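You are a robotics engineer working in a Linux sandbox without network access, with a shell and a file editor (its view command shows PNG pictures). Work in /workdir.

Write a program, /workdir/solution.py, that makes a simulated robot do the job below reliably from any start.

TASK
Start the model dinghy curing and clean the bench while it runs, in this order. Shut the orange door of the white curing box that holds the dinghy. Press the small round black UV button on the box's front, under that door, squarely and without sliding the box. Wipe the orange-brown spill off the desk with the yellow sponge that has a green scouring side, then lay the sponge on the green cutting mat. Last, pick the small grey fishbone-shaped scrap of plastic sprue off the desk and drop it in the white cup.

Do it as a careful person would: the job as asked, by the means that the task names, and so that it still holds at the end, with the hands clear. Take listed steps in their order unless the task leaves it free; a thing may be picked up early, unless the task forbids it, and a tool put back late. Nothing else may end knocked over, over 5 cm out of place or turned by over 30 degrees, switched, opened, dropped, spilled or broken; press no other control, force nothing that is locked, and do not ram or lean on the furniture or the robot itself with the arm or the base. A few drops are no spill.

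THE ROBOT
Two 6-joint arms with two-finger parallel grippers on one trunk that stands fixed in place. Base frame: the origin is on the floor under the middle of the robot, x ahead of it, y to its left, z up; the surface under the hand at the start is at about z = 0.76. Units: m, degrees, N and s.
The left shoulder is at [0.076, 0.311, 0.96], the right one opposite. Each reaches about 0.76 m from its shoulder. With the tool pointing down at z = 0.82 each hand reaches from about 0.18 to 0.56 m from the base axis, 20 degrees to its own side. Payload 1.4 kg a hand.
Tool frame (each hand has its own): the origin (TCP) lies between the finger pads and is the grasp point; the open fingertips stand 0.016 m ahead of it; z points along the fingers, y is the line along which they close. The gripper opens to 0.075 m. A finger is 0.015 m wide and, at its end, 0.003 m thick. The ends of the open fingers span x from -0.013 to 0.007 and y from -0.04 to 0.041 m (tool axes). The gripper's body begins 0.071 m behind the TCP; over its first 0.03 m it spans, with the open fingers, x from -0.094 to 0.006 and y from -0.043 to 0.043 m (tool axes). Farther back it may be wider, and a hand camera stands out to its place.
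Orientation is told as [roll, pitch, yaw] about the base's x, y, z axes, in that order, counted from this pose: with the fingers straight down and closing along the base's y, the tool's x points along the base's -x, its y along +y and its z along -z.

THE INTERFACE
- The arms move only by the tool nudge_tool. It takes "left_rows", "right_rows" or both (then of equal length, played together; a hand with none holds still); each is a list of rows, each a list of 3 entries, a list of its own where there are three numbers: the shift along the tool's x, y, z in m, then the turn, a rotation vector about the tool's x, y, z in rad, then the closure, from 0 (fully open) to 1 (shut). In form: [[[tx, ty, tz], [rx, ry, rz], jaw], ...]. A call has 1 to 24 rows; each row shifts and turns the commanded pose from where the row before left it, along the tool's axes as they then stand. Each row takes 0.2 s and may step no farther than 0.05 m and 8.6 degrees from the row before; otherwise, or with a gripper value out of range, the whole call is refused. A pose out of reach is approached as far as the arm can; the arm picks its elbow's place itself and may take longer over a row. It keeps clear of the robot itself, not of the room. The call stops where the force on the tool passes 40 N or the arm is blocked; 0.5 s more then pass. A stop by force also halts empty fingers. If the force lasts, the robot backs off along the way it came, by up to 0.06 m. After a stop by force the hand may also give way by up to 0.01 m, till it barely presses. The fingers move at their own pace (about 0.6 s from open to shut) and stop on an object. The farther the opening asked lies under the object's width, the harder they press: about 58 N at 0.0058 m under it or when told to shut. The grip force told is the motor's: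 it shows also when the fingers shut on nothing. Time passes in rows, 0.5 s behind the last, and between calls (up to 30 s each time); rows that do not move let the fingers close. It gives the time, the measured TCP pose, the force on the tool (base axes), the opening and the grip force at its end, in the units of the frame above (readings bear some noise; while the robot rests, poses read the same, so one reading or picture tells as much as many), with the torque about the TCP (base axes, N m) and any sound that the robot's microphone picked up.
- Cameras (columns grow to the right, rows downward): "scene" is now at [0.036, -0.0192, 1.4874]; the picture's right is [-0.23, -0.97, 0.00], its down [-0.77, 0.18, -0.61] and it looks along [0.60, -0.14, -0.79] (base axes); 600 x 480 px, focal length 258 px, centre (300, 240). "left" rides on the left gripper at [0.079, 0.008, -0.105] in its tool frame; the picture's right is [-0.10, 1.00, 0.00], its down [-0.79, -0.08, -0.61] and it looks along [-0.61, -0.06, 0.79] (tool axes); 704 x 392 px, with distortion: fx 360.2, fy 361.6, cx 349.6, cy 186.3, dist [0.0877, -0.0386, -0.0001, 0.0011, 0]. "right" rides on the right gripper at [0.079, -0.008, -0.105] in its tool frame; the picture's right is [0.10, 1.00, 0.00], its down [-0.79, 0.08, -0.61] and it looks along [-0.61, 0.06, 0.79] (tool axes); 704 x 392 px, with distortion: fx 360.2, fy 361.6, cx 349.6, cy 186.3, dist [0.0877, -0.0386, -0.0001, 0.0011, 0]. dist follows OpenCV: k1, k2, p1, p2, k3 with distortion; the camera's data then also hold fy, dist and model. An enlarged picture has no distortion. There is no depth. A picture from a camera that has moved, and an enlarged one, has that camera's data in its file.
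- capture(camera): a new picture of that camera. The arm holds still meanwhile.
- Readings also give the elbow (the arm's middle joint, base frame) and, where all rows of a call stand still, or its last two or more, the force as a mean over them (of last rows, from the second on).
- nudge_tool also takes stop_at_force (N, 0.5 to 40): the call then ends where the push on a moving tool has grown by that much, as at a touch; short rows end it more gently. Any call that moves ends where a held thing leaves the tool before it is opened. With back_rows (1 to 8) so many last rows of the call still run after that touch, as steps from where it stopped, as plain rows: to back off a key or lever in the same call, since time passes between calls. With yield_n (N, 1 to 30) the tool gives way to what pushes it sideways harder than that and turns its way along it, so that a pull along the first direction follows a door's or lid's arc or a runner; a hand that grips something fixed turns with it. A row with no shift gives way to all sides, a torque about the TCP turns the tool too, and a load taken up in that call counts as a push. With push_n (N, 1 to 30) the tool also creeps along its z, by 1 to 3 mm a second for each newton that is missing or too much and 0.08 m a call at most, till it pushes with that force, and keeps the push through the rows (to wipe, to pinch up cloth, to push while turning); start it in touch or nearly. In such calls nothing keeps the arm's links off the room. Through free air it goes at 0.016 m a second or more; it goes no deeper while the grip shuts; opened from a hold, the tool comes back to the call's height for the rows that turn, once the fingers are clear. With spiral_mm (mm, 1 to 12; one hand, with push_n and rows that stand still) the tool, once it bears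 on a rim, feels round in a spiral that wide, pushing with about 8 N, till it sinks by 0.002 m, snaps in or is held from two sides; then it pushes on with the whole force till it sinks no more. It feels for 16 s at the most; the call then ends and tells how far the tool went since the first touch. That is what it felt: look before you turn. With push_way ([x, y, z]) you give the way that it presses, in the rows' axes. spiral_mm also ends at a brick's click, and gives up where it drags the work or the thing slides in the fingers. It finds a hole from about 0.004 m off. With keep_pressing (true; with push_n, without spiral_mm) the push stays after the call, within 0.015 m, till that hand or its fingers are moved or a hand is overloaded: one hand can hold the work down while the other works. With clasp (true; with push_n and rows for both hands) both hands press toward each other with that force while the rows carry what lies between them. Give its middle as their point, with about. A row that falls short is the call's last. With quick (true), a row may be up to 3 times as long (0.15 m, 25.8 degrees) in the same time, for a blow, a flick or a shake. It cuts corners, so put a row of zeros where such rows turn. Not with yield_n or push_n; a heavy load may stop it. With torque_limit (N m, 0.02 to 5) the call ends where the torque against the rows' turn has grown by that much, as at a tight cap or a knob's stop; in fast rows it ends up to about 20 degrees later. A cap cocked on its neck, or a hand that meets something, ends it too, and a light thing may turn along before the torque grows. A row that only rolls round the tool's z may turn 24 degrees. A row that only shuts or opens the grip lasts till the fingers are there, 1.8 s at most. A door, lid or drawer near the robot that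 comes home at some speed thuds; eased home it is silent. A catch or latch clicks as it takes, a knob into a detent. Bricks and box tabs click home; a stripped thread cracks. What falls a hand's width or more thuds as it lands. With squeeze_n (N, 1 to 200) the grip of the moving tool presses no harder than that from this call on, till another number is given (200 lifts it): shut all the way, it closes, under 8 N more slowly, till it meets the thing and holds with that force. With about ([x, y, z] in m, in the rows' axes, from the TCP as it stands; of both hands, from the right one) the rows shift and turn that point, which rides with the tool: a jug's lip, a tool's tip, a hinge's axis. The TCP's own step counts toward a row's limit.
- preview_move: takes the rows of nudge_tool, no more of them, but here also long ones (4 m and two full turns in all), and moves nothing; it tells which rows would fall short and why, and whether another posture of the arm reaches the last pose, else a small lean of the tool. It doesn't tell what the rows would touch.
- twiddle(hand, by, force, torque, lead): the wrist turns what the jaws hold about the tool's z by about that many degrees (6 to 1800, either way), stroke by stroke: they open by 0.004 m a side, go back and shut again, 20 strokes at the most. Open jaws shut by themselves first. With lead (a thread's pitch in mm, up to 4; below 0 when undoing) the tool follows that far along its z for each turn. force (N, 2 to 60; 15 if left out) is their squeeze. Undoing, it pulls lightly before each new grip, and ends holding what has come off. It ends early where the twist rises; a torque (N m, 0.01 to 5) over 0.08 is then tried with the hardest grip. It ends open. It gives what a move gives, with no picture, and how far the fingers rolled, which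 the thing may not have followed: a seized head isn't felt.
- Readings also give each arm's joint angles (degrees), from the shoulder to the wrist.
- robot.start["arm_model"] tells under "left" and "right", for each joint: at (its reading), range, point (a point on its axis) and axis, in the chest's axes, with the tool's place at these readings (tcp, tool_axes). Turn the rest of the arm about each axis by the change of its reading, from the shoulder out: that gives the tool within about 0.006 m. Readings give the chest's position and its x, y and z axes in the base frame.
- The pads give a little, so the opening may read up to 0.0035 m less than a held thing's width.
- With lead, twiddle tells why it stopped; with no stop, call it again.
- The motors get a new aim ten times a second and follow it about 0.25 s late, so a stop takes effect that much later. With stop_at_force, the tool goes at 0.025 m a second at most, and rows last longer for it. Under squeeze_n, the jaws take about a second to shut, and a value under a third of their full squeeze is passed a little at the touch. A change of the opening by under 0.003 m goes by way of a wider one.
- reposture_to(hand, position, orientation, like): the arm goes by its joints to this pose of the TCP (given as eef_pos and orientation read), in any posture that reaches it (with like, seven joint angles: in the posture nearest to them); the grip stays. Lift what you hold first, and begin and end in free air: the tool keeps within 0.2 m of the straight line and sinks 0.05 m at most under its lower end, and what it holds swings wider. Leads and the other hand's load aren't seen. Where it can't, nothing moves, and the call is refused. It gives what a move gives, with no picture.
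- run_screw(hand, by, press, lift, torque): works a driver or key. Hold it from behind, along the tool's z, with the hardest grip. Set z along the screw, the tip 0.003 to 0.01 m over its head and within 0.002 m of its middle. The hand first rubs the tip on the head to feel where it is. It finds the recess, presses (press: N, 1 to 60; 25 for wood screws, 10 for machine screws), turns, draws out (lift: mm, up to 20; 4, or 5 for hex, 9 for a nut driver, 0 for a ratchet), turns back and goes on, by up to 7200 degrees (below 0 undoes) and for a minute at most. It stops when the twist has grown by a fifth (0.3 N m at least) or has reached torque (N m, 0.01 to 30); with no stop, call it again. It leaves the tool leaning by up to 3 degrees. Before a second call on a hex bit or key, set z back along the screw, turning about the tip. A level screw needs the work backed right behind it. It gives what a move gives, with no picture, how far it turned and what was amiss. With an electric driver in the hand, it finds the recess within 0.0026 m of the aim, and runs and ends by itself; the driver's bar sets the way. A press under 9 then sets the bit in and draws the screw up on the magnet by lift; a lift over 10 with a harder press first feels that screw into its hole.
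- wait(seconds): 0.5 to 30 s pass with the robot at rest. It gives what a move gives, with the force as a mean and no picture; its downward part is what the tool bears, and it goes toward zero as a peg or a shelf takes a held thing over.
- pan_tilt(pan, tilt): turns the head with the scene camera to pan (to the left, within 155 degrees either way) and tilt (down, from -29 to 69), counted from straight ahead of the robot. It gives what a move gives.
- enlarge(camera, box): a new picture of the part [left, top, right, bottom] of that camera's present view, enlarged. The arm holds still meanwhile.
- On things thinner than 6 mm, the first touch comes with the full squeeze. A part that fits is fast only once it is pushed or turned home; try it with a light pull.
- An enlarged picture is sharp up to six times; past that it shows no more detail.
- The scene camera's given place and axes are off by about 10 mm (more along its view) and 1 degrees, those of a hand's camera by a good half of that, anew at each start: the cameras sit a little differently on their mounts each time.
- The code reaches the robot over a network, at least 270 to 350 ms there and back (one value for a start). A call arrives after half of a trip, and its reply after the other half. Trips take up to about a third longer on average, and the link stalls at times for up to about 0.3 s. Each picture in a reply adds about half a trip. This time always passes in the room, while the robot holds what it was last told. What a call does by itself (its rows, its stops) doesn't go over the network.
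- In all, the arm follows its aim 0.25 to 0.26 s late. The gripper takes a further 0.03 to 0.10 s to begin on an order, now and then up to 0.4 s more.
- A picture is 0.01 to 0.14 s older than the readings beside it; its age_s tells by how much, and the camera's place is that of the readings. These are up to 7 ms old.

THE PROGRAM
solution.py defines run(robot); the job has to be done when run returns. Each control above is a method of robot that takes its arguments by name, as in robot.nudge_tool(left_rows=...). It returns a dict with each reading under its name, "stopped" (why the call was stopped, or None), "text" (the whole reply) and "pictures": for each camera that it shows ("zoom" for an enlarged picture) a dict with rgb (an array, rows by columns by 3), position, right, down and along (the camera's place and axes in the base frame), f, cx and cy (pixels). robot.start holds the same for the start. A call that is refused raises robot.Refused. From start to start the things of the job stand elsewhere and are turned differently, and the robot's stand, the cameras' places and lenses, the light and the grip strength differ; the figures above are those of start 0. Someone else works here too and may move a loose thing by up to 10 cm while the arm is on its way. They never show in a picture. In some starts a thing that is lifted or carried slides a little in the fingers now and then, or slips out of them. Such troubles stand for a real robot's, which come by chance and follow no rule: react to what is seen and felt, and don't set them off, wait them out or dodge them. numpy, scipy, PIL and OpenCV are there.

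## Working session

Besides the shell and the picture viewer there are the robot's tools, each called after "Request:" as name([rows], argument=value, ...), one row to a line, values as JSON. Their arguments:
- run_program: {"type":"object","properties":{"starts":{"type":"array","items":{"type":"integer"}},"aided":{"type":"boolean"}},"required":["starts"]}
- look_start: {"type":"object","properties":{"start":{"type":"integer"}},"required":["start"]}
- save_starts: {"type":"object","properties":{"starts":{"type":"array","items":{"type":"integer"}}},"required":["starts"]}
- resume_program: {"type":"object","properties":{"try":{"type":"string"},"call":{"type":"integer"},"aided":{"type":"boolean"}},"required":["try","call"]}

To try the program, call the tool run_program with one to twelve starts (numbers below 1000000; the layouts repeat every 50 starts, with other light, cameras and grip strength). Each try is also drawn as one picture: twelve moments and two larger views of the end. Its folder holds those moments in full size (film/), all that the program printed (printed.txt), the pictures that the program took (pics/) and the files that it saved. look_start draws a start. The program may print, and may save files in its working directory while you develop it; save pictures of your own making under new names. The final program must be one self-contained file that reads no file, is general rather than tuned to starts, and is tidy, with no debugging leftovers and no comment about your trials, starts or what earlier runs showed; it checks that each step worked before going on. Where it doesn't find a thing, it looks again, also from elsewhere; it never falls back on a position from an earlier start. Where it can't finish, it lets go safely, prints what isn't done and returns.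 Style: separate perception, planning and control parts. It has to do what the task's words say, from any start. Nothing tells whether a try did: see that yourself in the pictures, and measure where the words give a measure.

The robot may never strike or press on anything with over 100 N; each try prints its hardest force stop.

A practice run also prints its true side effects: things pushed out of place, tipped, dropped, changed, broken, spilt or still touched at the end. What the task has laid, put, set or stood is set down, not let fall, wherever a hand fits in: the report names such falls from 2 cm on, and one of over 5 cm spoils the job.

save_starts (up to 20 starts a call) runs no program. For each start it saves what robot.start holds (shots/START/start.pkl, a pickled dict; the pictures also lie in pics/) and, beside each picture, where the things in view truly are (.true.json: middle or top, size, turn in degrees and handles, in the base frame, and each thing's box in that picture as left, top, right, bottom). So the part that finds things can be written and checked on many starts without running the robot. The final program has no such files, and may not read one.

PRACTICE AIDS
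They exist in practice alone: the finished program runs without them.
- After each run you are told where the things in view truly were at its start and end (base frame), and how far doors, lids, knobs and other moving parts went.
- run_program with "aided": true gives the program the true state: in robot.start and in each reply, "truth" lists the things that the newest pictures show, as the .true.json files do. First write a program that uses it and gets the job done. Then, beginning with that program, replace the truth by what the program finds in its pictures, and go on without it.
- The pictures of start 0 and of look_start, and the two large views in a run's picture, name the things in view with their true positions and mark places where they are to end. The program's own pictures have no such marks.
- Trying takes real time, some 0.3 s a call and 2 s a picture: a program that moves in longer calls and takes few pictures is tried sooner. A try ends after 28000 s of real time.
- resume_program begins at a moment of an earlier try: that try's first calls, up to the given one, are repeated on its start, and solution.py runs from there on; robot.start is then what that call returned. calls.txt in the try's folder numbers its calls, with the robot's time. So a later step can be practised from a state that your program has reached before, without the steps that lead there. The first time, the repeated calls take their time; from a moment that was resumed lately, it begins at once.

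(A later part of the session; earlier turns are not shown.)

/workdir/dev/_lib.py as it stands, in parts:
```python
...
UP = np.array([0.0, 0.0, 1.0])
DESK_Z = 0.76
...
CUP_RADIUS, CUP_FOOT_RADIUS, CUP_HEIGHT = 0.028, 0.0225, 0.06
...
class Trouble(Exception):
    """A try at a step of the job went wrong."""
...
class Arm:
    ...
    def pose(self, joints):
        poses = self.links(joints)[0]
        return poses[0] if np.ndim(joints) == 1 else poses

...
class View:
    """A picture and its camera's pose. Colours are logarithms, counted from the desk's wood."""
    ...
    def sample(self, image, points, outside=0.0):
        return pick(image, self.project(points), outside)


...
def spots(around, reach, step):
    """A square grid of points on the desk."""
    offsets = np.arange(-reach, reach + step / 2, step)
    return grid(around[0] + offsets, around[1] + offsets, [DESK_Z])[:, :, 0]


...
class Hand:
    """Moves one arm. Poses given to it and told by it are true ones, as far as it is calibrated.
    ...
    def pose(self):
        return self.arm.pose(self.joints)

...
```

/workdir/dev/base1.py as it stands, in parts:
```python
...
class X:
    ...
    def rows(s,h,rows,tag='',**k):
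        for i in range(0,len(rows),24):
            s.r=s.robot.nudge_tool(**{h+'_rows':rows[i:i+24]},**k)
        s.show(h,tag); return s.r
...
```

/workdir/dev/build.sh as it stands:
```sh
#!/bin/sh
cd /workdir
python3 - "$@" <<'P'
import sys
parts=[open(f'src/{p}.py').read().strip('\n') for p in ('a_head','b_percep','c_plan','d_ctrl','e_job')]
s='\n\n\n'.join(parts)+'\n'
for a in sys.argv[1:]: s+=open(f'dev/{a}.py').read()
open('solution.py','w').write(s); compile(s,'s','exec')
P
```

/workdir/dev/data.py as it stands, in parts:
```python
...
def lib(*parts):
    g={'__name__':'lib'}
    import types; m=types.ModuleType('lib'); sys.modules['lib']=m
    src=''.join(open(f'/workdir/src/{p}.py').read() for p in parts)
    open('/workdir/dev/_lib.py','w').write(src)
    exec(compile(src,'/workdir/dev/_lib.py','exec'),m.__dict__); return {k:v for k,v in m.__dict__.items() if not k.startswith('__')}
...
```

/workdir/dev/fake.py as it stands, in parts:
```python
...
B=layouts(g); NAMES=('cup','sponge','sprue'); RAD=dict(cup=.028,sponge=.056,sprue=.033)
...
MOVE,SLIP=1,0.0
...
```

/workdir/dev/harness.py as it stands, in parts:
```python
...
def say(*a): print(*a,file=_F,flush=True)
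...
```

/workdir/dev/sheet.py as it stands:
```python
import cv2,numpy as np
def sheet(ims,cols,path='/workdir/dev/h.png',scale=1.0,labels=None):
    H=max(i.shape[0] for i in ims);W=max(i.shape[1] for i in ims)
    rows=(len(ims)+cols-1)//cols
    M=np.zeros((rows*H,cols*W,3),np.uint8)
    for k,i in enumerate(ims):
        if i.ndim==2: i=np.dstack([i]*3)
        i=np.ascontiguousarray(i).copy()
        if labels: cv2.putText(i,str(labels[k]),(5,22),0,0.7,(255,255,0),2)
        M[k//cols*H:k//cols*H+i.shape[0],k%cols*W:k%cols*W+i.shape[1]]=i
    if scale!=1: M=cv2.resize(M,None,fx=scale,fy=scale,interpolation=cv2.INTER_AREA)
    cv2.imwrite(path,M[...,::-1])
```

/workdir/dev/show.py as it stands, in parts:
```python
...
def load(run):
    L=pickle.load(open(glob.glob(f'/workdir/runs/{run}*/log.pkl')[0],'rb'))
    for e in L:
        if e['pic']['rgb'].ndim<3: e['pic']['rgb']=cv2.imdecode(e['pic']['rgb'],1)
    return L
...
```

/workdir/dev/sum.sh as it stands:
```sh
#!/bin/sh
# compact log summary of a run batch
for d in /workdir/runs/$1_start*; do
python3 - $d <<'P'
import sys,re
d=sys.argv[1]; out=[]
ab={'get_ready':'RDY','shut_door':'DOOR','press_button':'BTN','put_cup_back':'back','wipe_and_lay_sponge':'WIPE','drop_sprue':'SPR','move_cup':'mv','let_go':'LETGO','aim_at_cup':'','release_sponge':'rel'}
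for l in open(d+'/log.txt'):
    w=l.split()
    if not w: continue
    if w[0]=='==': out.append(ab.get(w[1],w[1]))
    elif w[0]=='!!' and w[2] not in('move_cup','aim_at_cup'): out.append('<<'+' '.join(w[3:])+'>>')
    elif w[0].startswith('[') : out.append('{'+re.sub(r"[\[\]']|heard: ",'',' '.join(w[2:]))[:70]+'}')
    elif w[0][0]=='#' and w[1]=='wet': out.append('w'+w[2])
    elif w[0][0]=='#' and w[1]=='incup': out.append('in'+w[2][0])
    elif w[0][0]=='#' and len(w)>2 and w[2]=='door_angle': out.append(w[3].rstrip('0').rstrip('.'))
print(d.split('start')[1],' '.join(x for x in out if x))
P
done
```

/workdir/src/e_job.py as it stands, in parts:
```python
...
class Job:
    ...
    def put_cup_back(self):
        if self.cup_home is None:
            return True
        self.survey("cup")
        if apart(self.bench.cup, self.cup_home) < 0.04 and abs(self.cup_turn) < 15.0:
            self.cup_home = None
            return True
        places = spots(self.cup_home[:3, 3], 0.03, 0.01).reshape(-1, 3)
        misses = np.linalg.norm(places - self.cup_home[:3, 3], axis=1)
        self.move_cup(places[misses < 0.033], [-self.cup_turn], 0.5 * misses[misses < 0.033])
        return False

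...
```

View /workdir/runs/029_start156/film.png

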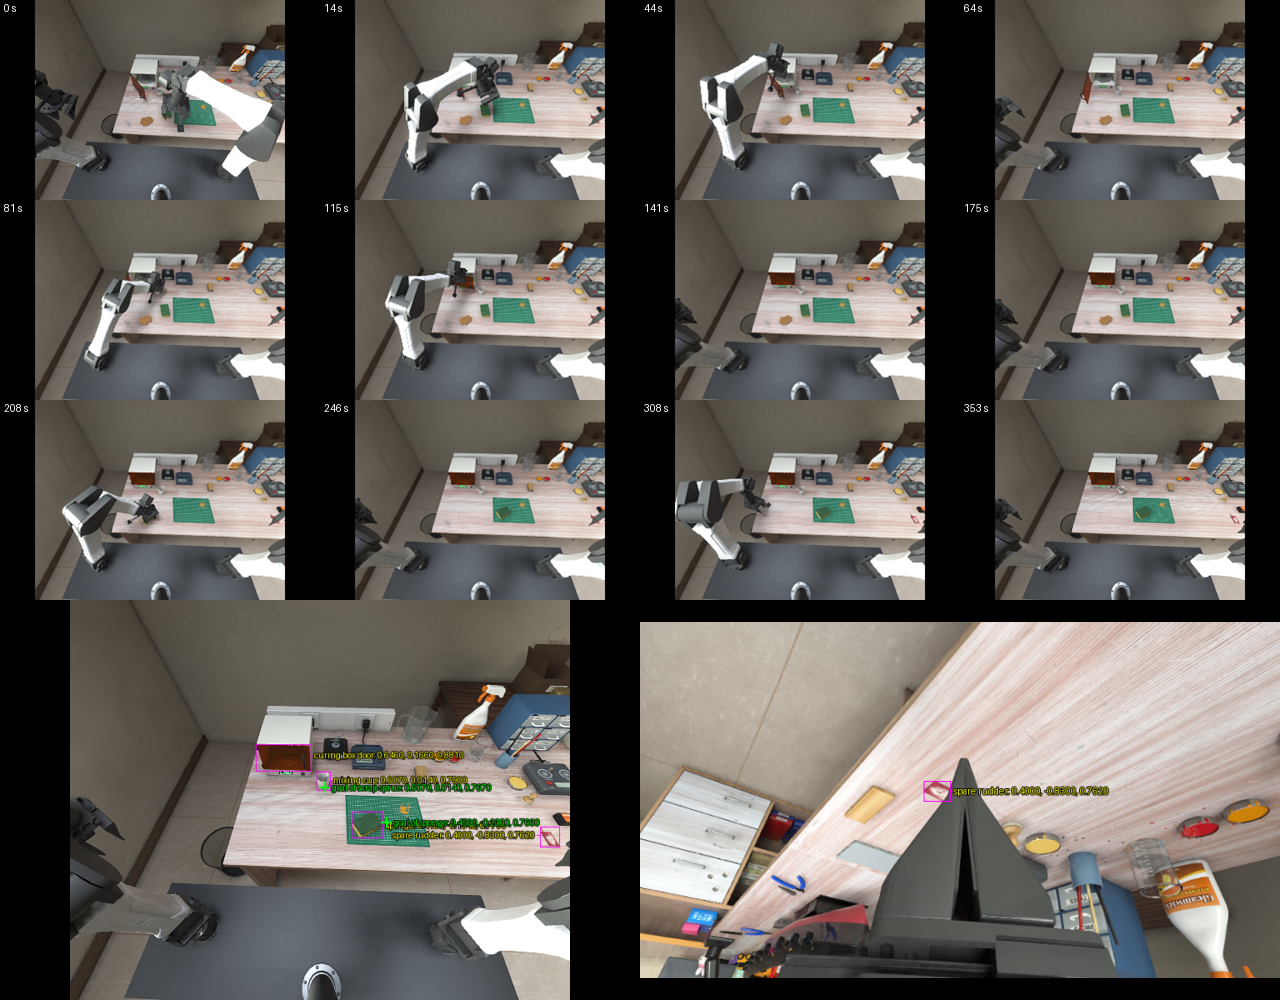

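```bash
cd /workdir; for s in 152 154 156 157 159 162; do echo "-- $s"; awk '/== drag_sprue/{f=1} /#.* sprue/{if(!f)l=$0; else if(n++<5){ if(l){print l; l=""} print}} /!! Trouble/{if(f)print}' runs/029_start$s/log.txt | cut -c1-110; done
```

```text
-- 152
 #55 t270 sprue [309.7 270.3 760. ] -70 0.10
 #57 t283 sprue* None 0.04
!! Trouble drag_sprue_nearer the sprue is not where it was
 #60 t295 sprue [309.7 270.3 760. ] -69 0.10
 #62 t304 sprue* [300.7 271.2 758.5] -70 0.10
 #63 t307 sprue* [302.4 269.8 756.5] -70 0.11
 #69 t343 sprue None 0.03
-- 154
 #40 t202 sprue [518.  251.3 760. ] -47 0.09
 #42 t211 sprue* [520.8 253.1 751.6] -47 0.10
 #43 t214 sprue* [520.  254.7 751.9] -47 0.11
 #46 t236 sprue [464.2 256.5 760. ] -49 0.08
 #48 t245 sprue* [465.3 258.3 755. ] -49 0.09
 #49 t248 sprue* [463.8 258.  754.1] -49 0.09
-- 156
 #52 t244 sprue [326.9 260.9 760. ] 48 0.10
 #54 t256 sprue* [312.9 250.4 767.5] 44 0.07
 #55 t259 sprue* [314.4 254.6 765.8] 44 0.07
 #56 t261 sprue* [320.8 261.1 762.3] 46 0.07
 #59 t284 sprue [341.2 211.  760. ] 76 0.10
 #61 t291 sprue* [337.8 218.1 763.1] 76 0.11
!! Trouble drop_sprue the sprue is not where it was
-- 157
 #41 t205 sprue [389.1  84.3 760. ] -82 0.08
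 #43 t214 sprue* [392.3  85.  758.6] -82 0.10
 #44 t217 sprue* [393.2  86.3 761.4] -81 0.10
 #47 t235 sprue [375.8  96.3 760. ] -83 0.09
 #49 t246 sprue* [378.5  95.9 759.5] -82 0.10
 #50 t249 sprue* [379.   95.6 760.9] -82 0.11
-- 159
 #57 t268 sprue [443.4 226.6 760. ] -66 0.09
 #59 t278 sprue* [438.7 234.2 758.4] -68 0.10
 #60 t281 sprue* [437.8 235.3 758.6] -67 0.10
 #63 t301 sprue [390.2 240.  760. ] -74 0.10
 #65 t310 sprue* [384.3 245.6 760.8] -75 0.11
 #66 t313 sprue* [384.  242.7 755.4] -75 0.11
-- 162
 #41 t197 sprue [414.9 208.6 760. ] -10 0.08
 #43 t204 sprue* [413.4 213.8 756.4] -9 0.10
 #44 t207 sprue* [414.3 215.3 756.6] -9 0.10
 #47 t228 sprue [367.4 221.3 760. ] -10 0.09
 #49 t234 sprue* [365.7 227.3 759.2] -9 0.10
 #50 t236 sprue* [365.4 228.2 757.7] -10 0.10
```

```bash
cd /workdir; cat dev/show.py | head -40; grep -n "#6[0-9] " runs/029_start156/log.txt | cut -c1-120; sed -n '/== drag_sprue/,/== let_go/p' runs/029_start156/log.txt | cut -c1-160
```

```text
import sys,pickle,cv2,glob; sys.path.insert(0,'/workdir/dev')
from sheet import sheet
def load(run):
    L=pickle.load(open(glob.glob(f'/workdir/runs/{run}*/log.pkl')[0],'rb'))
    for e in L:
        if e['pic']['rgb'].ndim<3: e['pic']['rgb']=cv2.imdecode(e['pic']['rgb'],1)
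    return L
if __name__=='__main__':
    tags=sys.argv[2].split(','); cols=int(sys.argv[3]) if len(sys.argv)>3 else 3; sc=float(sys.argv[4]) if len(sys.argv)>4 else 1
    S=[(r,i,e) for r in sys.argv[1].split(',') for i,e in enumerate(load(r)) if e['tag'] in tags or str(i) in tags or (e.get('kw',{}).get('near') and e['tag'][5:]+'*' in tags) or (e['tag']=='trace_cup' and 'cup*' in tags)]
    sheet([e['pic']['rgb'] for r,i,e in S],cols,scale=sc,labels=[f"{r[-3:]} {i} {e['tag']}" for r,i,e in S])
166: #60 t291 cup [611.3  19.  760. ] 0 0.92
167: #61 t291 sprue* [337.8 218.1 763.1] 76 0.11
169: #62 t293 sprue* None 0.02
176: #63 t301 cup [610.9  19.  760. ] 0 0.89
177: #64 t301 sponge [ 421.1 -153.3  760. ] -60 0.83
178: #65 t301 sprue [374.8 279.2 760. ] 72 0.10
181: #66 t308 cup [611.3  19.  760. ] 0 0.93
182: #67 t308 sprue* [371.2 286.6 761.2] 72 0.11
184: #68 t310 sprue* [370.3 288.1 760.9] 72 0.11
192: #69 t326 _cup* [609.2  25.2 757.8] 0 0.79
== drag_sprue_nearer t244 call 123
   124 ope r t248.6 pos [ 220.7 -532.4 1017.4] err [ 0.1  0.3 -0.2] F [-1.2, 1.9, -1.0] gap 0.0441 0.0
   126 fol r t256.5 pos [281.1 215.1 823.2] err [-2.2 -2.2  2.2] F [-2.6, -9.3, 0.9] gap 0.0441 0.2
 #53 t256 cup [611.8  18.9 760. ] 0 0.93
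 #54 t256 sprue* [312.9 250.4 767.5] 44 0.07
   129 fol r t259.1 pos [287.3 227.7 815.1] err [ 0.5 -0.2  3.5] F [-1.7, -8.3, 0.4] gap 0.0441 0.0
 #55 t259 sprue* [314.4 254.6 765.8] 44 0.07
   131 fol r t260.8 pos [288.8 232.2 813.9] err [0.3 0.4 3.9] F [-0.2, 1.3, 0.6] gap 0.0441 0.0
 #56 t261 sprue* [320.8 261.1 762.3] 46 0.07
   133 fol r t262.6 pos [293.3 238.9 810.7] err [-2.1  1.1  4.3] F [-4.8, -11.7, 0.4] gap 0.0441 0.0
   134 ope r t264.0 pos [293.9 238.9 811. ] err [-1.5  1.1  4.6] F [0.2, -1.5, 1.2] gap 0.0003 41.3
   135 fol r t265.9 pos [315.  257.4 792.9] err [-0.8  0.8  5.5] F [-0.9, -1.2, -0.2] gap 0.0003 41.6
   136 set r t266.9 pos [315.  257.7 788.4] err [-0.9  1.1  1. ] F [-5.9, -12.1, 1.5] gap 0.0003 41.7
   137 fol r t272.6 pos [330.9 199.2 783.8] err [ 1.9 21.5 11.4] F [1.2, 6.5, 0.2] gap 0.0003 41.6
   138 ope r t273.8 pos [330.9 199.1 783.7] err [ 1.9 21.4 11.3] F [2.6, 6.4, 0.5] gap 0.0003 42.2
   139 fol r t276.7 pos [302.5 171.3 843.2] err [-0.5  0.7 -5.3] F [2.3, 4.4, 0.0] gap 0.0003 42.1
== drop_sprue t277 call 139
   141 fol r t283.9 pos [ 220.2 -535.5 1015.6] err [-0.4 -2.7 -2.1] F [1.5, -1.0, 0.8] gap 0.0003 41.5
 #57 t284 cup [610.9  18.9 760. ] 0 0.89
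 #58 t284 sponge [ 421.1 -153.3  760. ] -61 0.83
 #59 t284 sprue [341.2 211.  760. ] 76 0.10
   143 ope l t286.9 pos [ 210.6  535.7 1012.8] err [-0.7 -0.3 -2.7] F [1.6, 0.6, -0.3] gap 0.0435 0.0
   144 fol l t290.6 pos [343.2 215.1 850.9] err [ 0.5 -1.7  4.9] F [-0.1, 0.0, 2.1] gap 0.0435 0.0
 #60 t291 cup [611.3  19.  760. ] 0 0.92
 #61 t291 sprue* [337.8 218.1 763.1] 76 0.11
   147 fol l t293.4 pos [343.8 230.4 823. ] err [ 1.8 -4.1  3.8] F [0.5, -1.2, 2.1] gap 0.0435 0.1
 #62 t293 sprue* None 0.02
!! Trouble drop_sprue the sprue is not where it was
== let_go t293 call 148
```

```bash
cd /workdir; grep -n "def sheet" -A10 dev/sheet.py; python3 dev/show.py 029_start152 57,62 2; sed -n '/== drag_sprue/,/== let_go/p' runs/029_start152/log.txt | cut -c1-160
```

```text
2:def sheet(ims,cols,path='/workdir/dev/h.png',scale=1.0,labels=None):
3-    H=max(i.shape[0] for i in ims);W=max(i.shape[1] for i in ims)
4-    rows=(len(ims)+cols-1)//cols
5-    M=np.zeros((rows*H,cols*W,3),np.uint8)
6-    for k,i in enumerate(ims):
7-        if i.ndim==2: i=np.dstack([i]*3)
8-        i=np.ascontiguousarray(i).copy()
9-        if labels: cv2.putText(i,str(labels[k]),(5,22),0,0.7,(255,255,0),2)
10-        M[k//cols*H:k//cols*H+i.shape[0],k%cols*W:k%cols*W+i.shape[1]]=i
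11-    if scale!=1: M=cv2.resize(M,None,fx=scale,fy=scale,interpolation=cv2.INTER_AREA)
12-    cv2.imwrite(path,M[...,::-1])
== drag_sprue_nearer t270 call 131
   132 ope r t275.0 pos [ 220.5 -503.2 1014.2] err [-0.4  0.7  1.1] F [0.5, -1.0, -0.6] gap 0.044 0.1
   134 fol r t283.1 pos [282.  213.4 822.5] err [ 3.1 -3.6  1.5] F [-3.3, -6.6, 2.6] gap 0.044 0.1
 #56 t283 cup [506.2 109.5 760. ] 0 0.80
 #57 t283 sprue* None 0.04
!! Trouble drag_sprue_nearer the sprue is not where it was
== let_go t283 call 136
```

View /workdir/dev/h.png

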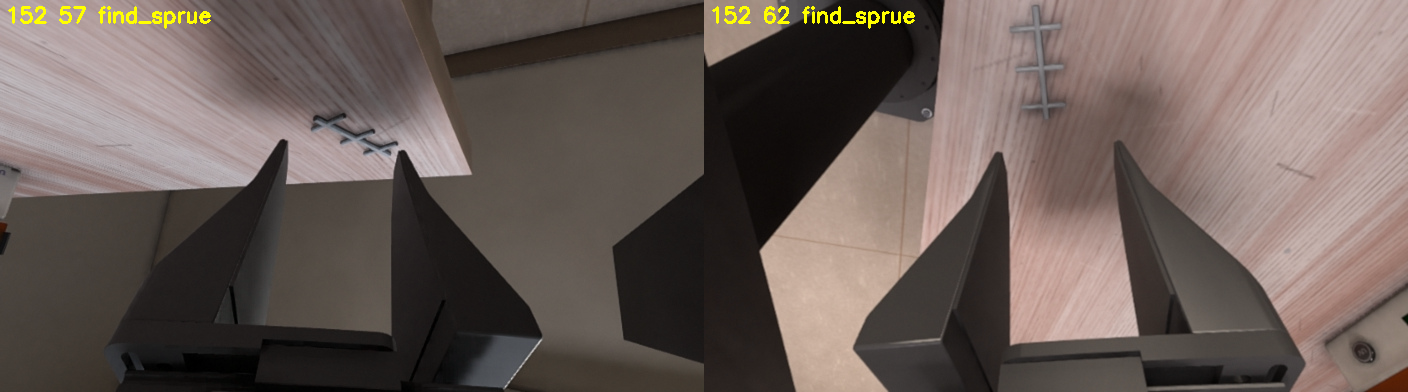

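```bash
cd /workdir; python3 - <<'E'
p='src/e_job.py'; s=open(p).read()
s=s.replace('''self.cup_home) < 0.04 and''','''self.cup_home) < 0.032 and''')
s=s.replace("spots(self.cup_home[:3, 3], 0.03, 0.01)","spots(self.cup_home[:3, 3], 0.02, 0.01)").replace("misses < 0.033","misses < 0.025")
open(p,'w').write(s)
E
cat > dev/slip.py <<'E'

# ---- dev only: imitate slips by opening the jaws part-way through a carry
_ST=dict(name=None,calls=0,done=set()); _RNG=[None]
_grip0=Hand.grip
def _grip(h,name,*a):
    _grip0(h,name,*a); _ST.update(name=name,calls=0)
Hand.grip=_grip
_send1=Hand._send
def _send2(h,rows,**o):
    if _RNG[0] is None:
        _RNG[0]=np.random.default_rng(int(abs(h.robot.start['left_eef_pos'][0])*1e5)+int(abs(h.robot.start['right_force'][0])*70))
        _ST['at']=dict(cup=1,sponge=int(_RNG[0].choice([1,4,5])),sprue=2); _ST['part']=_RNG[0].uniform(0.4,0.8); say('slip plan',_ST)
    n=_ST['name']
    if h.is_holding and n not in _ST['done'] and len(rows)>2 and rows[0][2]==1.0:
        _ST['calls']+=1
        if _ST['calls']>=_ST['at'][n] and (n!='sponge' or (h.pose[2,3]>h.taken_at[2,3]+0.008 or _ST['calls']==1)):
            _ST['done'].add(n); k=max(1,int(len(rows)*_ST['part'])); _send1(h,rows[:k]); say('!! FORCED SLIP',n,(h.pose[:3,3]*1e3).round())
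            jaw=0.0 if n!='sprue' else 0.4
            _send1(h,[[[0,0,0],[0,0,0],jaw]]*2)
            if n!='sprue':
                up=(h.pose[:3,:3].T@UP*0.025).tolist(); _send1(h,[[up,[0,0,0],jaw]]*3); _send1(h,[[[0,0,0],[0,0,0],1.0]]*4)
                h.aim=h.command=h.joints; h.command_is_known=False; raise Trouble('forced: lost')
            return _send1(h,rows[k:]+[[[0,0,0],[0,0,0],1.0]]*4)
    _send1(h,rows,**o)
Hand._send=_send2
E
dev/build.sh harness full slip
cat > dev/f4.py <<'E'
import sys; sys.argv=['x']; sys.path.insert(0,'/workdir/dev')
from fake import *
for k,b in B.items():
    print(k,'sprue',((b.sprue-b.mat)[:2,3]*1e3).round(),'cup',((b.cup-b.mat)[:2,3]*1e3).round(),'sponge',((b.sponge-b.mat)[:2,3]*1e3).round())
E
python3 dev/f4.py
```

```text
0 sprue [ 11. 426.] cup [133. 243.] sponge [ 12. 232.]
1 sprue [-167.  447.] cup [-51. 211.] sponge [-157.  210.]
2 sprue [-148.  499.] cup [ 53. 341.] sponge [-32. 229.]
3 sprue [  2. 397.] cup [ 61. 231.] sponge [-158.  243.]
4 sprue [ 54. 479.] cup [154. 109.] sponge [-162.  190.]
5 sprue [-65. 455.] cup [148. 181.] sponge [-18. 248.]
6 sprue [-124.  488.] cup [152. 271.] sponge [-25. 214.]
7 sprue [-16. 359.] cup [155. 181.] sponge [-94. 211.]
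8 sprue [-113.  493.] cup [117. 304.] sponge [-73. 256.]
9 sprue [-18. 467.] cup [  8. 259.] sponge [-132.  203.]
10 sprue [ 74. 474.] cup [ -2. 279.] sponge [-130.  204.]
11 sprue [-81. 492.] cup [105. 198.] sponge [-26. 234.]
12 sprue [ 25. 432.] cup [177. 138.] sponge [-84. 213.]
13 sprue [ 42. 473.] cup [ 20. 195.] sponge [-83. 216.]
14 sprue [-32. 491.] cup [154. 129.] sponge [ 32. 269.]
15 sprue [ 74. 458.] cup [ 30. 271.] sponge [-129.  199.]
16 sprue [  1. 368.] cup [153. 190.] sponge [-21. 200.]
17 sprue [-166.  454.] cup [164. 145.] sponge [-146.  229.]
18 sprue [-97. 488.] cup [119. 280.] sponge [-48. 224.]
19 sprue [ 55. 447.] cup [ 12. 326.] sponge [-35. 200.]
20 sprue [-130.  496.] cup [130. 234.] sponge [-76. 211.]
21 sprue [ 64. 440.] cup [114. 278.] sponge [-74. 223.]
22 sprue [-135.  468.] cup [173. 195.] sponge [-158.  194.]
23 sprue [ 44. 477.] cup [170. 204.] sponge [-150.  219.]
24 sprue [-59. 499.] cup [188. 164.] sponge [-116.  219.]
25 sprue [ 26. 473.] cup [142. 330.] sponge [-135.  235.]
26 sprue [-16. 447.] cup [ 89. 322.] sponge [-145.  230.]
27 sprue [ 20. 494.] cup [ 13. 326.] sponge [-164.  232.]
28 sprue [ -4. 432.] cup [132. 236.] sponge [-56. 215.]
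29 sprue [ 10. 398.] cup [ 95. 222.] sponge [-43. 221.]
30 sprue [  1. 431.] cup [185. 132.] sponge [-31. 225.]
31 sprue [-145.  470.] cup [ 12. 305.] sponge [-159.  212.]
32 sprue [ 40. 461.] cup [171. 158.] sponge [-38. 250.]
33 sprue [-84. 467.] cup [ 82. 267.] sponge [-95. 259.]
34 sprue [ 39. 473.] cup [ 63. 300.] sponge [-139.  206.]
35 sprue [-65. 448.] cup [109. 278.] sponge [-28. 220.]
36 sprue [  5. 473.] cup [-25. 249.] sponge [-123.  239.]
37 sprue [-68. 448.] cup [150. 160.] sponge [-91. 259.]
38 sprue [-151.  475.] cup [172. 240.] sponge [-58. 234.]
39 sprue [-130.  480.] cup [144. 304.] sponge [-67. 208.]
```

Request:
run_program(starts=[204,212,214,230,202,210,219,227])

```text
start 204: the program ran to its end; ended at 376 s after 184 calls; force stops 0; side effects: none; picture: runs/030_start204/film.png
truly, at the start (base frame, m): curing box door middle [0.566, 0.204, 0.881], turned to 50.0 degrees (shut 0.0, open 110.0); sponge middle [0.288, -0.04, 0.776]; work mat top [0.45, -0.23, 0.763], turned -90.0 degrees; scrap sprue middle [0.504, 0.249, 0.762], turned -47.0 degrees; mixing cup middle [0.604, -0.121, 0.79], turned -142.0 degrees; work mat middle [0.45, -0.23, 0.761], turned -90.0 degrees
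truly, at the end (base frame, m): curing box door middle [0.646, 0.166, 0.881], turned to 0.0 degrees (shut 0.0, open 110.0); sponge middle [0.456, -0.229, 0.779]; work mat top [0.45, -0.23, 0.763], turned -90.0 degrees; scrap sprue middle [0.607, -0.121, 0.788], turned -179.0 degrees; mixing cup middle [0.605, -0.121, 0.79], turned -141.0 degrees; spare rudder middle [0.4, -0.83, 0.762], turned -90.0 degrees
truly, parts that move: curing box door turns from 0 (shut) to 110 (open) degrees: 50 at the start, -0 to 50 on the way, 0 at the end; curing box start button slides from 0 (shut) to 2 (open) mm: -0 at the start, -0 to 1.5 on the way, -0 at the end; parts scale tare button slides from 0 (shut) to 2 (open) mm: -0 at the start, -0 to -0 on the way, -0 at the end; charger start button slides from 0 (shut) to 2 (open) mm: -0 at the start, -0 to -0 on the way, -0 at the end
Trouble: forced: lost
Trouble: the sprue is not where it was
Trouble: the left hand has lost what it held
All done.

start 212: the program ran to its end; ended at 335 s after 175 calls; force stops 0; side effects: none; picture: runs/030_start212/film.png
truly, at the start (base frame, m): curing box door middle [0.516, 0.204, 0.881], turned to 50.0 degrees (shut 0.0, open 110.0); sponge middle [0.316, -0.017, 0.776]; work mat top [0.4, -0.23, 0.763], turned -90.0 degrees; scrap sprue middle [0.425, 0.202, 0.762], turned -11.0 degrees; mixing cup middle [0.577, -0.092, 0.79], turned -87.0 degrees; work mat middle [0.4, -0.23, 0.761], turned -90.0 degrees
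truly, at the end (base frame, m): curing box door middle [0.596, 0.166, 0.881], turned to 0.0 degrees (shut 0.0, open 110.0); sponge middle [0.365, -0.15, 0.779]; work mat top [0.4, -0.23, 0.763], turned -90.0 degrees; scrap sprue middle [0.572, -0.084, 0.794], turned -110.0 degrees; mixing cup middle [0.578, -0.092, 0.79], turned -87.0 degrees; spare rudder middle [0.35, -0.83, 0.762], turned -90.0 degrees; work mat middle [0.4, -0.23, 0.761], turned -90.0 degrees
truly, parts that move: curing box door turns from 0 (shut) to 110 (open) degrees: 50 at the start, -0 to 50 on the way, 0 at the end; curing box start button slides from 0 (shut) to 2 (open) mm: -0 at the start, -0 to 1.5 on the way, -0 at the end; parts scale tare button slides from 0 (shut) to 2 (open) mm: -0 at the start, -0 to -0 on the way, -0 at the end; charger start button slides from 0 (shut) to 2 (open) mm: -0 at the start, -0 to -0 on the way, -0 at the end
Trouble: forced: lost
Trouble: the left hand has lost what it held
All done.

start 214: the program ran to its end; ended at 371 s after 184 calls; force stops 0; side effects: none; picture: runs/030_start214/film.png
truly, at the start (base frame, m): curing box door middle [0.566, 0.204, 0.881], turned to 50.0 degrees (shut 0.0, open 110.0); sponge middle [0.482, 0.039, 0.776]; work mat top [0.45, -0.23, 0.763], turned -90.0 degrees; scrap sprue middle [0.418, 0.261, 0.762], turned -44.0 degrees; mixing cup middle [0.604, -0.101, 0.79], turned 108.0 degrees; work mat middle [0.45, -0.23, 0.761], turned -90.0 degrees
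truly, at the end (base frame, m): curing box door middle [0.646, 0.166, 0.881], turned to 0.0 degrees (shut 0.0, open 110.0); sponge middle [0.45, -0.232, 0.779]; work mat top [0.45, -0.23, 0.763], turned -90.0 degrees; scrap sprue middle [0.603, -0.09, 0.793], turned 119.0 degrees; mixing cup middle [0.604, -0.101, 0.79], turned 108.0 degrees; work mat middle [0.45, -0.23, 0.761], turned -90.0 degrees; spare rudder middle [0.4, -0.83, 0.762], turned -90.0 degrees
truly, parts that move: curing box door turns from 0 (shut) to 110 (open) degrees: 50 at the start, -0 to 50 on the way, 0 at the end; curing box start button slides from 0 (shut) to 2 (open) mm: -0 at the start, -0 to 1.5 on the way, -0 at the end; parts scale tare button slides from 0 (shut) to 2 (open) mm: -0 at the start, -0 to -0 on the way, -0 at the end; charger start button slides from 0 (shut) to 2 (open) mm: -0 at the start, -0 to -0 on the way, -0 at the end
Trouble: forced: lost
Trouble: the sponge has been moved
Trouble: the left hand has lost what it held
All done.

start 230: the program ran to its end; ended at 380 s after 187 calls; force stops 0; side effects: none; picture: runs/030_start230/film.png
truly, at the start (base frame, m): curing box door middle [0.516, 0.204, 0.881], turned to 50.0 degrees (shut 0.0, open 110.0); curing box start button middle [0.598, 0.105, 0.787], slid to -0.0 (shut 0.0, open 0.002); sponge middle [0.369, -0.005, 0.776]; work mat top [0.4, -0.23, 0.763], turned -90.0 degrees; scrap sprue middle [0.401, 0.201, 0.762], turned -134.0 degrees; mixing cup middle [0.585, -0.098, 0.79], turned -65.0 degrees; work mat middle [0.4, -0.23, 0.761], turned -90.0 degrees
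truly, at the end (base frame, m): curing box door middle [0.596, 0.166, 0.881], turned to 0.0 degrees (shut 0.0, open 110.0); sponge middle [0.404, -0.226, 0.779]; work mat top [0.4, -0.23, 0.763], turned -90.0 degrees; scrap sprue middle [0.587, -0.098, 0.788], turned 156.0 degrees; mixing cup middle [0.585, -0.098, 0.79], turned -65.0 degrees; spare rudder middle [0.35, -0.83, 0.762], turned -90.0 degrees; work mat middle [0.4, -0.23, 0.761], turned -90.0 degrees
truly, parts that move: curing box door turns from 0 (shut) to 110 (open) degrees: 50 at the start, -0 to 50 on the way, 0 at the end; curing box start button slides from 0 (shut) to 2 (open) mm: -0 at the start, -0 to 1.4 on the way, -0 at the end; parts scale tare button slides from 0 (shut) to 2 (open) mm: -0 at the start, -0 to -0 on the way, -0 at the end; charger start button slides from 0 (shut) to 2 (open) mm: -0 at the start, -0 to -0 on the way, -0 at the end
Trouble: the left hand has lost what it held
Trouble: the left arm was stopped: out of reach
Trouble: the left hand has lost what it held
All done.

start 202: the program ran to its end; ended at 494 s after 240 calls; force stops 0; side effects: none; picture: runs/030_start202/film.png
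truly, at the start (base frame, m): curing box door middle [0.566, 0.204, 0.881], turned to 50.0 degrees (shut 0.0, open 110.0); sponge middle [0.418, -0.001, 0.776]; scrap sprue middle [0.302, 0.269, 0.762], turned 111.0 degrees; mixing cup middle [0.503, 0.111, 0.79], turned -35.0 degrees; work mat middle [0.45, -0.23, 0.761], turned -90.0 degrees
truly, at the end (base frame, m): curing box door middle [0.646, 0.166, 0.881], turned to 0.0 degrees (shut 0.0, open 110.0); curing box start button middle [0.648, 0.105, 0.787], slid to -0.0 (shut 0.0, open 0.002); sponge middle [0.45, -0.229, 0.779]; work mat top [0.45, -0.23, 0.763], turned -90.0 degrees; scrap sprue middle [0.512, 0.112, 0.788], turned -3.0 degrees; mixing cup middle [0.51, 0.112, 0.79], turned -35.0 degrees; work mat middle [0.45, -0.23, 0.761], turned -90.0 degrees
truly, parts that move: curing box door turns from 0 (shut) to 110 (open) degrees: 50 at the start, -0 to 50 on the way, 0 at the end; curing box start button slides from 0 (shut) to 2 (open) mm: -0 at the start, -0 to 1.5 on the way, -0 at the end; charger start button slides from 0 (shut) to 2 (open) mm: -0 at the start, -0 to -0 on the way, -0 at the end; parts scale tare button slides from 0 (shut) to 2 (open) mm: -0 at the start, -0 to -0 on the way, -0 at the end
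Trouble: forced: lost
Trouble: the cup is not where it was
Trouble: forced: lost
Trouble: the left hand has lost what it held
All done.

start 210: the program ran to its end; ended at 357 s after 173 calls; force stops 0; side effects: none; picture: runs/030_start210/film.png
truly, at the start (base frame, m): curing box door middle [0.566, 0.154, 0.881], turned to 50.0 degrees (shut 0.0, open 110.0); curing box start button middle [0.648, 0.055, 0.787], slid to -0.0 (shut 0.0, open 0.002); sponge middle [0.32, -0.076, 0.776]; work mat top [0.45, -0.28, 0.763], turned -90.0 degrees; scrap sprue middle [0.524, 0.194, 0.762], turned -16.0 degrees; mixing cup middle [0.448, -0.001, 0.79], turned 128.0 degrees; work mat middle [0.45, -0.28, 0.761], turned -90.0 degrees
truly, at the end (base frame, m): curing box door middle [0.646, 0.116, 0.881], turned to 0.0 degrees (shut 0.0, open 110.0); sponge middle [0.428, -0.195, 0.779]; work mat top [0.45, -0.28, 0.763], turned -90.0 degrees; scrap sprue middle [0.376, 0.204, 0.762], turned -27.0 degrees; mixing cup middle [0.451, 0.003, 0.79], turned 128.0 degrees; work mat middle [0.45, -0.28, 0.761], turned -90.0 degrees
truly, parts that move: curing box door turns from 0 (shut) to 110 (open) degrees: 50 at the start, -0 to 50 on the way, 0 at the end; curing box start button slides from 0 (shut) to 2 (open) mm: -0 at the start, -0 to 1.5 on the way, -0 at the end; parts scale tare button slides from 0 (shut) to 2 (open) mm: -0 at the start, -0 to -0 on the way, -0 at the end; charger start button slides from 0 (shut) to 2 (open) mm: -0 at the start, -0 to -0 on the way, -0 at the end
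Trouble: forced: lost
Trouble: the cup is not where it was
Trouble: forced: lost
Trouble: the left hand has lost what it held
All done.

start 219: the program ran to its end; ended at 480 s after 228 calls; force stops 0; side effects: none; picture: runs/030_start219/film.png
truly, at the start (base frame, m): curing box door middle [0.566, 0.204, 0.881], turned to 50.0 degrees (shut 0.0, open 110.0); curing box start button middle [0.648, 0.105, 0.787], slid to -0.0 (shut 0.0, open 0.002); sponge middle [0.415, -0.03, 0.776]; work mat top [0.45, -0.23, 0.763], turned -90.0 degrees; scrap sprue middle [0.506, 0.217, 0.762], turned -153.0 degrees; mixing cup middle [0.462, 0.096, 0.79], turned 18.0 degrees; work mat middle [0.45, -0.23, 0.761], turned -90.0 degrees
truly, at the end (base frame, m): curing box door middle [0.646, 0.166, 0.881], turned to 0.0 degrees (shut 0.0, open 110.0); curing box start button middle [0.648, 0.105, 0.787], slid to -0.0 (shut 0.0, open 0.002); sponge middle [0.45, -0.229, 0.779]; work mat top [0.45, -0.23, 0.763], turned -90.0 degrees; scrap sprue middle [0.469, 0.103, 0.788], turned -162.0 degrees; mixing cup middle [0.467, 0.101, 0.79], turned 19.0 degrees; spare rudder middle [0.4, -0.83, 0.762], turned -90.0 degrees; work mat middle [0.45, -0.23, 0.761], turned -90.0 degrees
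truly, parts that move: curing box door turns from 0 (shut) to 110 (open) degrees: 50 at the start, -0 to 50 on the way, 0 at the end; curing box start button slides from 0 (shut) to 2 (open) mm: -0 at the start, -0 to 1.5 on the way, -0 at the end; parts scale tare button slides from 0 (shut) to 2 (open) mm: -0 at the start, -0 to -0 on the way, -0 at the end; charger start button slides from 0 (shut) to 2 (open) mm: -0 at the start, -0 to -0 on the way, -0 at the end
Trouble: forced: lost
Trouble: forced: lost
Trouble: the left hand has lost what it held
All done.

start 227: the program ran to its end; ended at 368 s after 178 calls; force stops 0; side effects: none; picture: runs/030_start227/film.png
truly, at the start (base frame, m): curing box door middle [0.566, 0.154, 0.881], turned to 50.0 degrees (shut 0.0, open 110.0); sponge middle [0.286, -0.048, 0.776]; work mat top [0.45, -0.28, 0.763], turned -90.0 degrees; scrap sprue middle [0.471, 0.214, 0.762], turned 150.0 degrees; mixing cup middle [0.463, 0.046, 0.79], turned 50.0 degrees; work mat middle [0.45, -0.28, 0.761], turned -90.0 degrees
truly, at the end (base frame, m): curing box door middle [0.646, 0.116, 0.881], turned to 0.0 degrees (shut 0.0, open 110.0); sponge middle [0.452, -0.277, 0.779]; work mat top [0.45, -0.28, 0.763], turned -90.0 degrees; scrap sprue middle [0.348, 0.189, 0.762], turned 157.0 degrees; mixing cup middle [0.462, 0.045, 0.79], turned 48.0 degrees; work mat middle [0.45, -0.28, 0.761], turned -90.0 degrees
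truly, parts that move: curing box door turns from 0 (shut) to 110 (open) degrees: 50 at the start, -0 to 50 on the way, 0 at the end; curing box start button slides from 0 (shut) to 2 (open) mm: -0 at the start, -0 to 1.5 on the way, -0 at the end; parts scale tare button slides from 0 (shut) to 2 (open) mm: -0 at the start, -0 to -0 on the way, -0 at the end; charger start button slides from 0 (shut) to 2 (open) mm: -0 at the start, -0 to -0 on the way, -0 at the end
Trouble: forced: lost
Trouble: forced: lost
Trouble: the left hand has lost what it held
All done.
```

```bash
cd /workdir; dev/sum.sh 030 | sed 's/.*BTN//' | cut -c1-420; for s in 210 227; do echo "-- $s"; awk '/FORCED SLIP sprue/{f=1} f' runs/030_start$s/log.txt | cut -c1-130; done; grep -n "out of reach" -B6 runs/030_start230/log.txt | cut -c1-260 | head -30; python3 dev/show.py 030_start210,030_start227 incup 4 0.6
```

```text
 back mv <<the cup is not where it was>> LETGO back mv back WIPE w0 <<sponge [377. 60. 815.]>> <<forced: lost>> LETGO WIPE w9 w0 rel WIPE w0 SPR <<sprue [381. 156. 856.]>> <<the left hand has lost what it held>> LETGO SPR inF inF inF SPR inT back LETGO
 back WIPE <<sponge [303. 48. 810.]>> <<forced: lost>> LETGO WIPE w594 w0 rel WIPE w0 SPR <<the sprue is not where it was>> LETGO SPR <<sprue [511. -60. 878.]>> <<the left hand has lost what it held>> LETGO SPR inF inF SPR inT back LETGO
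 back mv <<the cup is not where it was>> LETGO back mv back WIPE w0 <<sponge [ 415. -191. 822.]>> <<forced: lost>> LETGO WIPE w0 SPR <<sprue [393. 201. 862.]>> <<the left hand has lost what it held>> LETGO SPR inF inT back LETGO
 back WIPE w0 <<sponge [388. -10. 822.]>> <<forced: lost>> LETGO WIPE w0 rel WIPE w0 SPR <<sprue [463. 20. 940.]>> <<the left hand has lost what it held>> LETGO SPR inF inF inF SPR inT back LETGO
 back WIPE w0 <<sponge [428. 47. 815.]>> <<forced: lost>> LETGO WIPE w2 <<the sponge has been moved>> LETGO WIPE w2 rel WIPE w0 SPR <<sprue [526. 29. 863.]>> <<the left hand has lost what it held>> LETGO SPR inF inF inF SPR inT back LETGO
 back mv back WIPE w0 <<sponge [330. 114. 817.]>> <<forced: lost>> LETGO WIPE w13 w0 rel WIPE w0 SPR <<sprue [372. 254. 873.]>> {thud} <<the left hand has lost what it held>> LETGO SPR inF inF inF SPR inT back LETGO
 back mv back WIPE w2 <<sponge [ 411. -166. 824.]>> <<forced: lost>> LETGO WIPE w2 rel WIPE w2 SPR <<sprue [362. 185. 845.]>> <<the left hand has lost what it held>> LETGO SPR inF inT back LETGO
 back WIPE <<the left hand has lost what it held>> LETGO WIPE w46 w0 <<sponge [316. 29. 821.]>> {left hand out of reach, approached as far as the arm can: row 3 (row 3} <<the left arm was stopped: out of reach>> LETGO WIPE w0 rel WIPE w0 SPR <<sprue [438. 10. 904.]>> <<the left hand has lost what it held>> LETGO SPR inF inF inF SPR inT back LETGO
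-- 210
!! FORCED SLIP sprue [393. 201. 862.]
   160 fol l t327.8 pos [348.7   7.6 849.7] err [2.9 2.4 0.3] F [2.5, -2.6, -1.2] gap 0.0017 0.1
!! Trouble aim_at_cup the left hand has lost what it held
!! Trouble drop_sprue the left hand has lost what it held
== let_go t328 call 160
   163 ope l t330.7 pos [348.4   7.1 849.6] err [2.6 1.9 0.2] F [0.2, 0.0, -0.1] gap 0.0749 0.2
   164 fol l t332.8 pos [338.   20.  898.2] err [ 0.8  4.3 -5.6] F [-0.4, 0.3, -3.3] gap 0.0749 0.0
   165 fol l t337.0 pos [ 207.8  529.8 1008.5] err [ 0.6  1.1 -3.9] F [0.2, -2.8, -3.9] gap 0.0749 0.1
== drop_sprue t337 call 165
 #67 t337 cup [444.4  -1.4 760. ] 0 0.77
 #68 t337 sponge [ 417.8 -200.8  760. ] 79 0.77
 #69 t337 sprue [372.6 201.7 760. ] -29 0.10
 #70 incup False
   169 fol l t347.3 pos [437.5   8.  922.3] err [0.  4.  2.7] F [-4.9, 4.7, -1.2] gap 0.0749 0.0
   172 fol l t356.4 pos [ 210.9  530.5 1011.2] err [ 3.7  1.8 -1.2] F [1.1, 0.7, 0.4] gap 0.0749 0.0
 #71 t356 _cup* [446.4   4.4 762.9] 0 0.59
 #72 incup True
== put_cup_back t356 call 172
== let_go t356 call 172
-- 227
!! FORCED SLIP sprue [362. 185. 845.]
   165 fol l t338.4 pos [359.4  46.6 844.8] err [-1.2  0.7 -4.6] F [2.2, 0.2, -2.1] gap 0.0 28.0
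!! Trouble aim_at_cup the left hand has lost what it held
!! Trouble drop_sprue the left hand has lost what it held
== let_go t338 call 165
   168 ope l t341.2 pos [359.7  46.4 845.2] err [-1.   0.5 -4.2] F [0.7, 0.6, -1.0] gap 0.0749 0.1
   169 fol l t343.3 pos [354.3  48.4 886.8] err [-5.4  2.  -8.5] F [-0.8, 1.4, -3.8] gap 0.0749 0.0
   170 fol l t347.7 pos [ 213.9  504.3 1003.2] err [-0.3 -1.8 -7.2] F [2.0, 1.2, -0.3] gap 0.0749 0.1
== drop_sprue t348 call 170
 #66 t348 cup [459.2  46.9 760. ] 0 0.71
 #67 t348 sponge [ 451.7 -276.8  760. ] 1 0.48
 #68 t348 sprue [345.4 191.3 760. ] -23 0.10
 #69 incup False
   174 fol l t357.9 pos [446.6  54.  918.5] err [-5.3  2.3 -1.1] F [-6.5, 5.1, -1.5] gap 0.0749 0.1
   177 fol l t366.9 pos [ 215.8  507.8 1007.5] err [ 1.6  1.6 -2.9] F [1.9, 2.5, 2.6] gap 0.0749 0.0
 #70 t367 _cup* [464.5  53.1 756.1] 0 0.53
 #71 incup True
== put_cup_back t367 call 177
== let_go t367 call 177
103-   91 fol l t174.6 pos [234.1 122.1 810.4] err [-0.7 -1.  -3.3] F [3.1, -1.5, -1.3] gap 0.0329 9.8
104- #36 t175 cup [581.3 -99.4 760. ] 0 0.92
105-   94 fol l t183.6 pos [292.6 141.4 793. ] err [ -8.7 -10.6   9.2] F [-4.1, -1.7, 4.6] gap 0.033 10.4
106-   95 fol l t188.3 pos [359.4 179.  815.1] err [-1.9 -2.9  1.3] F [-5.4, 1.1, 0.1] gap 0.033 9.6
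107- #37 wet 0
108-!! FORCED SLIP sponge [316.  29. 821.]
109:  [99 t196.0]  ['left hand out of reach, approached as far as the arm can: row 3 (row 3: joint 4 at its end (1 is at the shoulder); short by 0.018 m and 0.0 degrees)']
110-   99 STOP l t196.0 pos [315.1  25.6 870.2] err [0. 0. 0.] F [8.3, -6.3, 1.0] gap 0.0749 0.0
111-   99 fol l t196.0 pos [315.1  25.6 870.2] err [0. 0. 0.] F [8.3, -6.3, 1.0] gap 0.0749 0.0
112:!! Trouble wipe_and_lay_sponge the left arm was stopped: out of reach
```

View /workdir/dev/h.png

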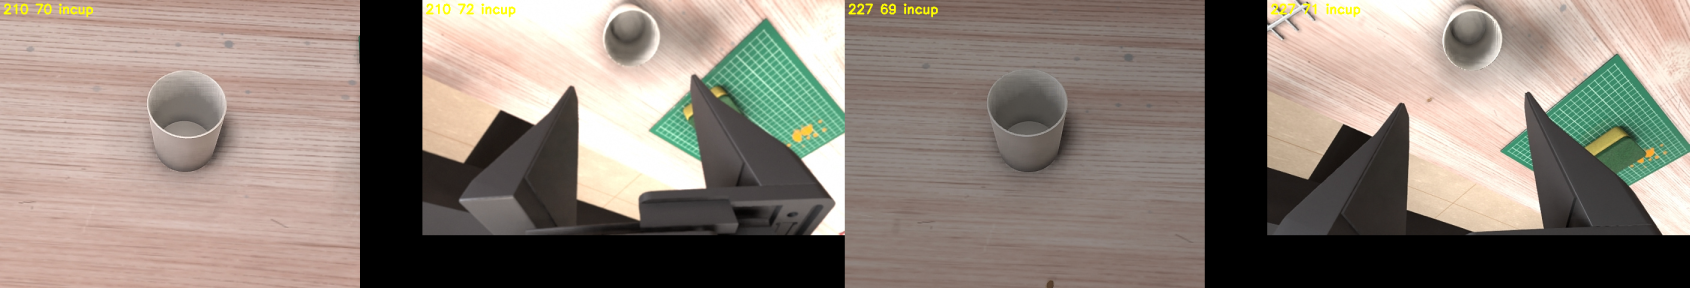

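```bash
cd /workdir; cat dev/r13.py; cat > dev/r14.py <<'E'
import sys,glob,pickle; sys.path.insert(0,'/workdir/dev')
from data import *
from show import load
from sheet import sheet
g=lib('a_head','b_percep'); globals().update(g)
def parts(view,cup):
    mouth = cup[:3, 3] + CUP_HEIGHT * UP
    toward_eye = (view.pose[:3, 3] - mouth) * [1, 1, 0]
    points = spots(mouth, CUP_RADIUS + 0.005, 0.0005) + (mouth[2] - DESK_Z) * UP
    inside = np.linalg.norm(points - mouth - 0.002 * toward_eye / np.linalg.norm(toward_eye), axis=-1) < 0.0245
    cool = cv2.GaussianBlur(view.sample(view.green + view.blue, points), (0, 0), 1.0)
    cool = np.where(inside, cool, np.maximum(cool, np.median(cool[inside])))
    thin = cv2.morphologyEx(cool, cv2.MORPH_TOPHAT, cv2.getStructuringElement(cv2.MORPH_ELLIPSE, (15, 15)))
    rgb=np.dstack([view.sample(view.rgb[...,k],points) for k in range(3)]).astype(np.uint8)
    return np.percentile(thin[inside], 99.0),rgb,(np.clip(thin*inside/0.1,0,1)*255).astype(np.uint8)
if __name__=='__main__':
    ims=[];lab=[]
    for d in sorted(glob.glob('/workdir/runs/0[23]*_start*')):
        try: L=load(d.split('/')[-1])
        except Exception: continue
        for i,e in enumerate(L):
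            if e['tag']=='incup' and e['pic']['rgb'].shape[1]==704:
                s,rgb,t=parts(View(e['pic'],e['pose']),e['cup']); ims+=[rgb,t]; lab+=[d[-3:],'%.3f'%s]
    sheet(ims,10,labels=lab,scale=1.0); print(len(ims)//2)
E
python3 dev/r14.py
```

```text
import sys; sys.path.insert(0,'/workdir/dev')
from show import *
from data import *
g=lib('a_head','b_percep'); globals().update(g)
def parts(view,cup):
    mouth = cup[:3, 3] + CUP_HEIGHT * UP
    toward_eye = (view.pose[:3, 3] - mouth) * [1, 1, 0]
    points = spots(mouth, CUP_RADIUS + 0.005, 0.0005) + (mouth[2] - DESK_Z) * UP
    inside = np.linalg.norm(points - mouth - 0.002 * toward_eye / np.linalg.norm(toward_eye), axis=-1) < 0.0245
    cool = cv2.GaussianBlur(view.sample(view.green + view.blue, points), (0, 0), 1.0)
    cool = np.where(inside, cool, np.maximum(cool, np.median(cool[inside])))
    thin = cv2.morphologyEx(cool, cv2.MORPH_TOPHAT, cv2.getStructuringElement(cv2.MORPH_ELLIPSE, (15, 15)))
    rgb=np.dstack([view.sample(view.rgb[...,k],points) for k in range(3)]).astype(np.uint8)
    return np.percentile(thin[inside], 99.0),rgb[::-1,::-1],(np.clip(thin*inside/.1,0,1)*255).astype(np.uint8)[::-1,::-1]
if __name__=='__main__':
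    ims=[];lab=[];V=[]
    for d in sorted(sum([glob.glob('runs/%s_start*'%p) for p in sys.argv[1].split(',')],[])):
        if not glob.glob(d+'/log.pkl'): continue
        for e in load(d[5:]+'/../'+d[5:]) if 0 else load(d[5:]):
            if e['tag']=='incup':
                v=View(e['pic'],e['pose']); s,rgb,thin=parts(v,e['cup']); V.append((round(float(s),3),d[5:],'hand' if v.rgb.shape[1]==704 else 'head',rgb,thin))
    V.sort(key=lambda x:x[0]); print([x[:3] for x in V[:14]],np.median([x[0] for x in V]))
    for s,d,k,rgb,thin in V[:8]: ims+=[cv2.resize(rgb,None,fx=1.3,fy=1.3),cv2.resize(thin,None,fx=1.3,fy=1.3)]; lab+=[d[-3:]+k,s]
    sheet(ims,8,labels=lab)
16
```

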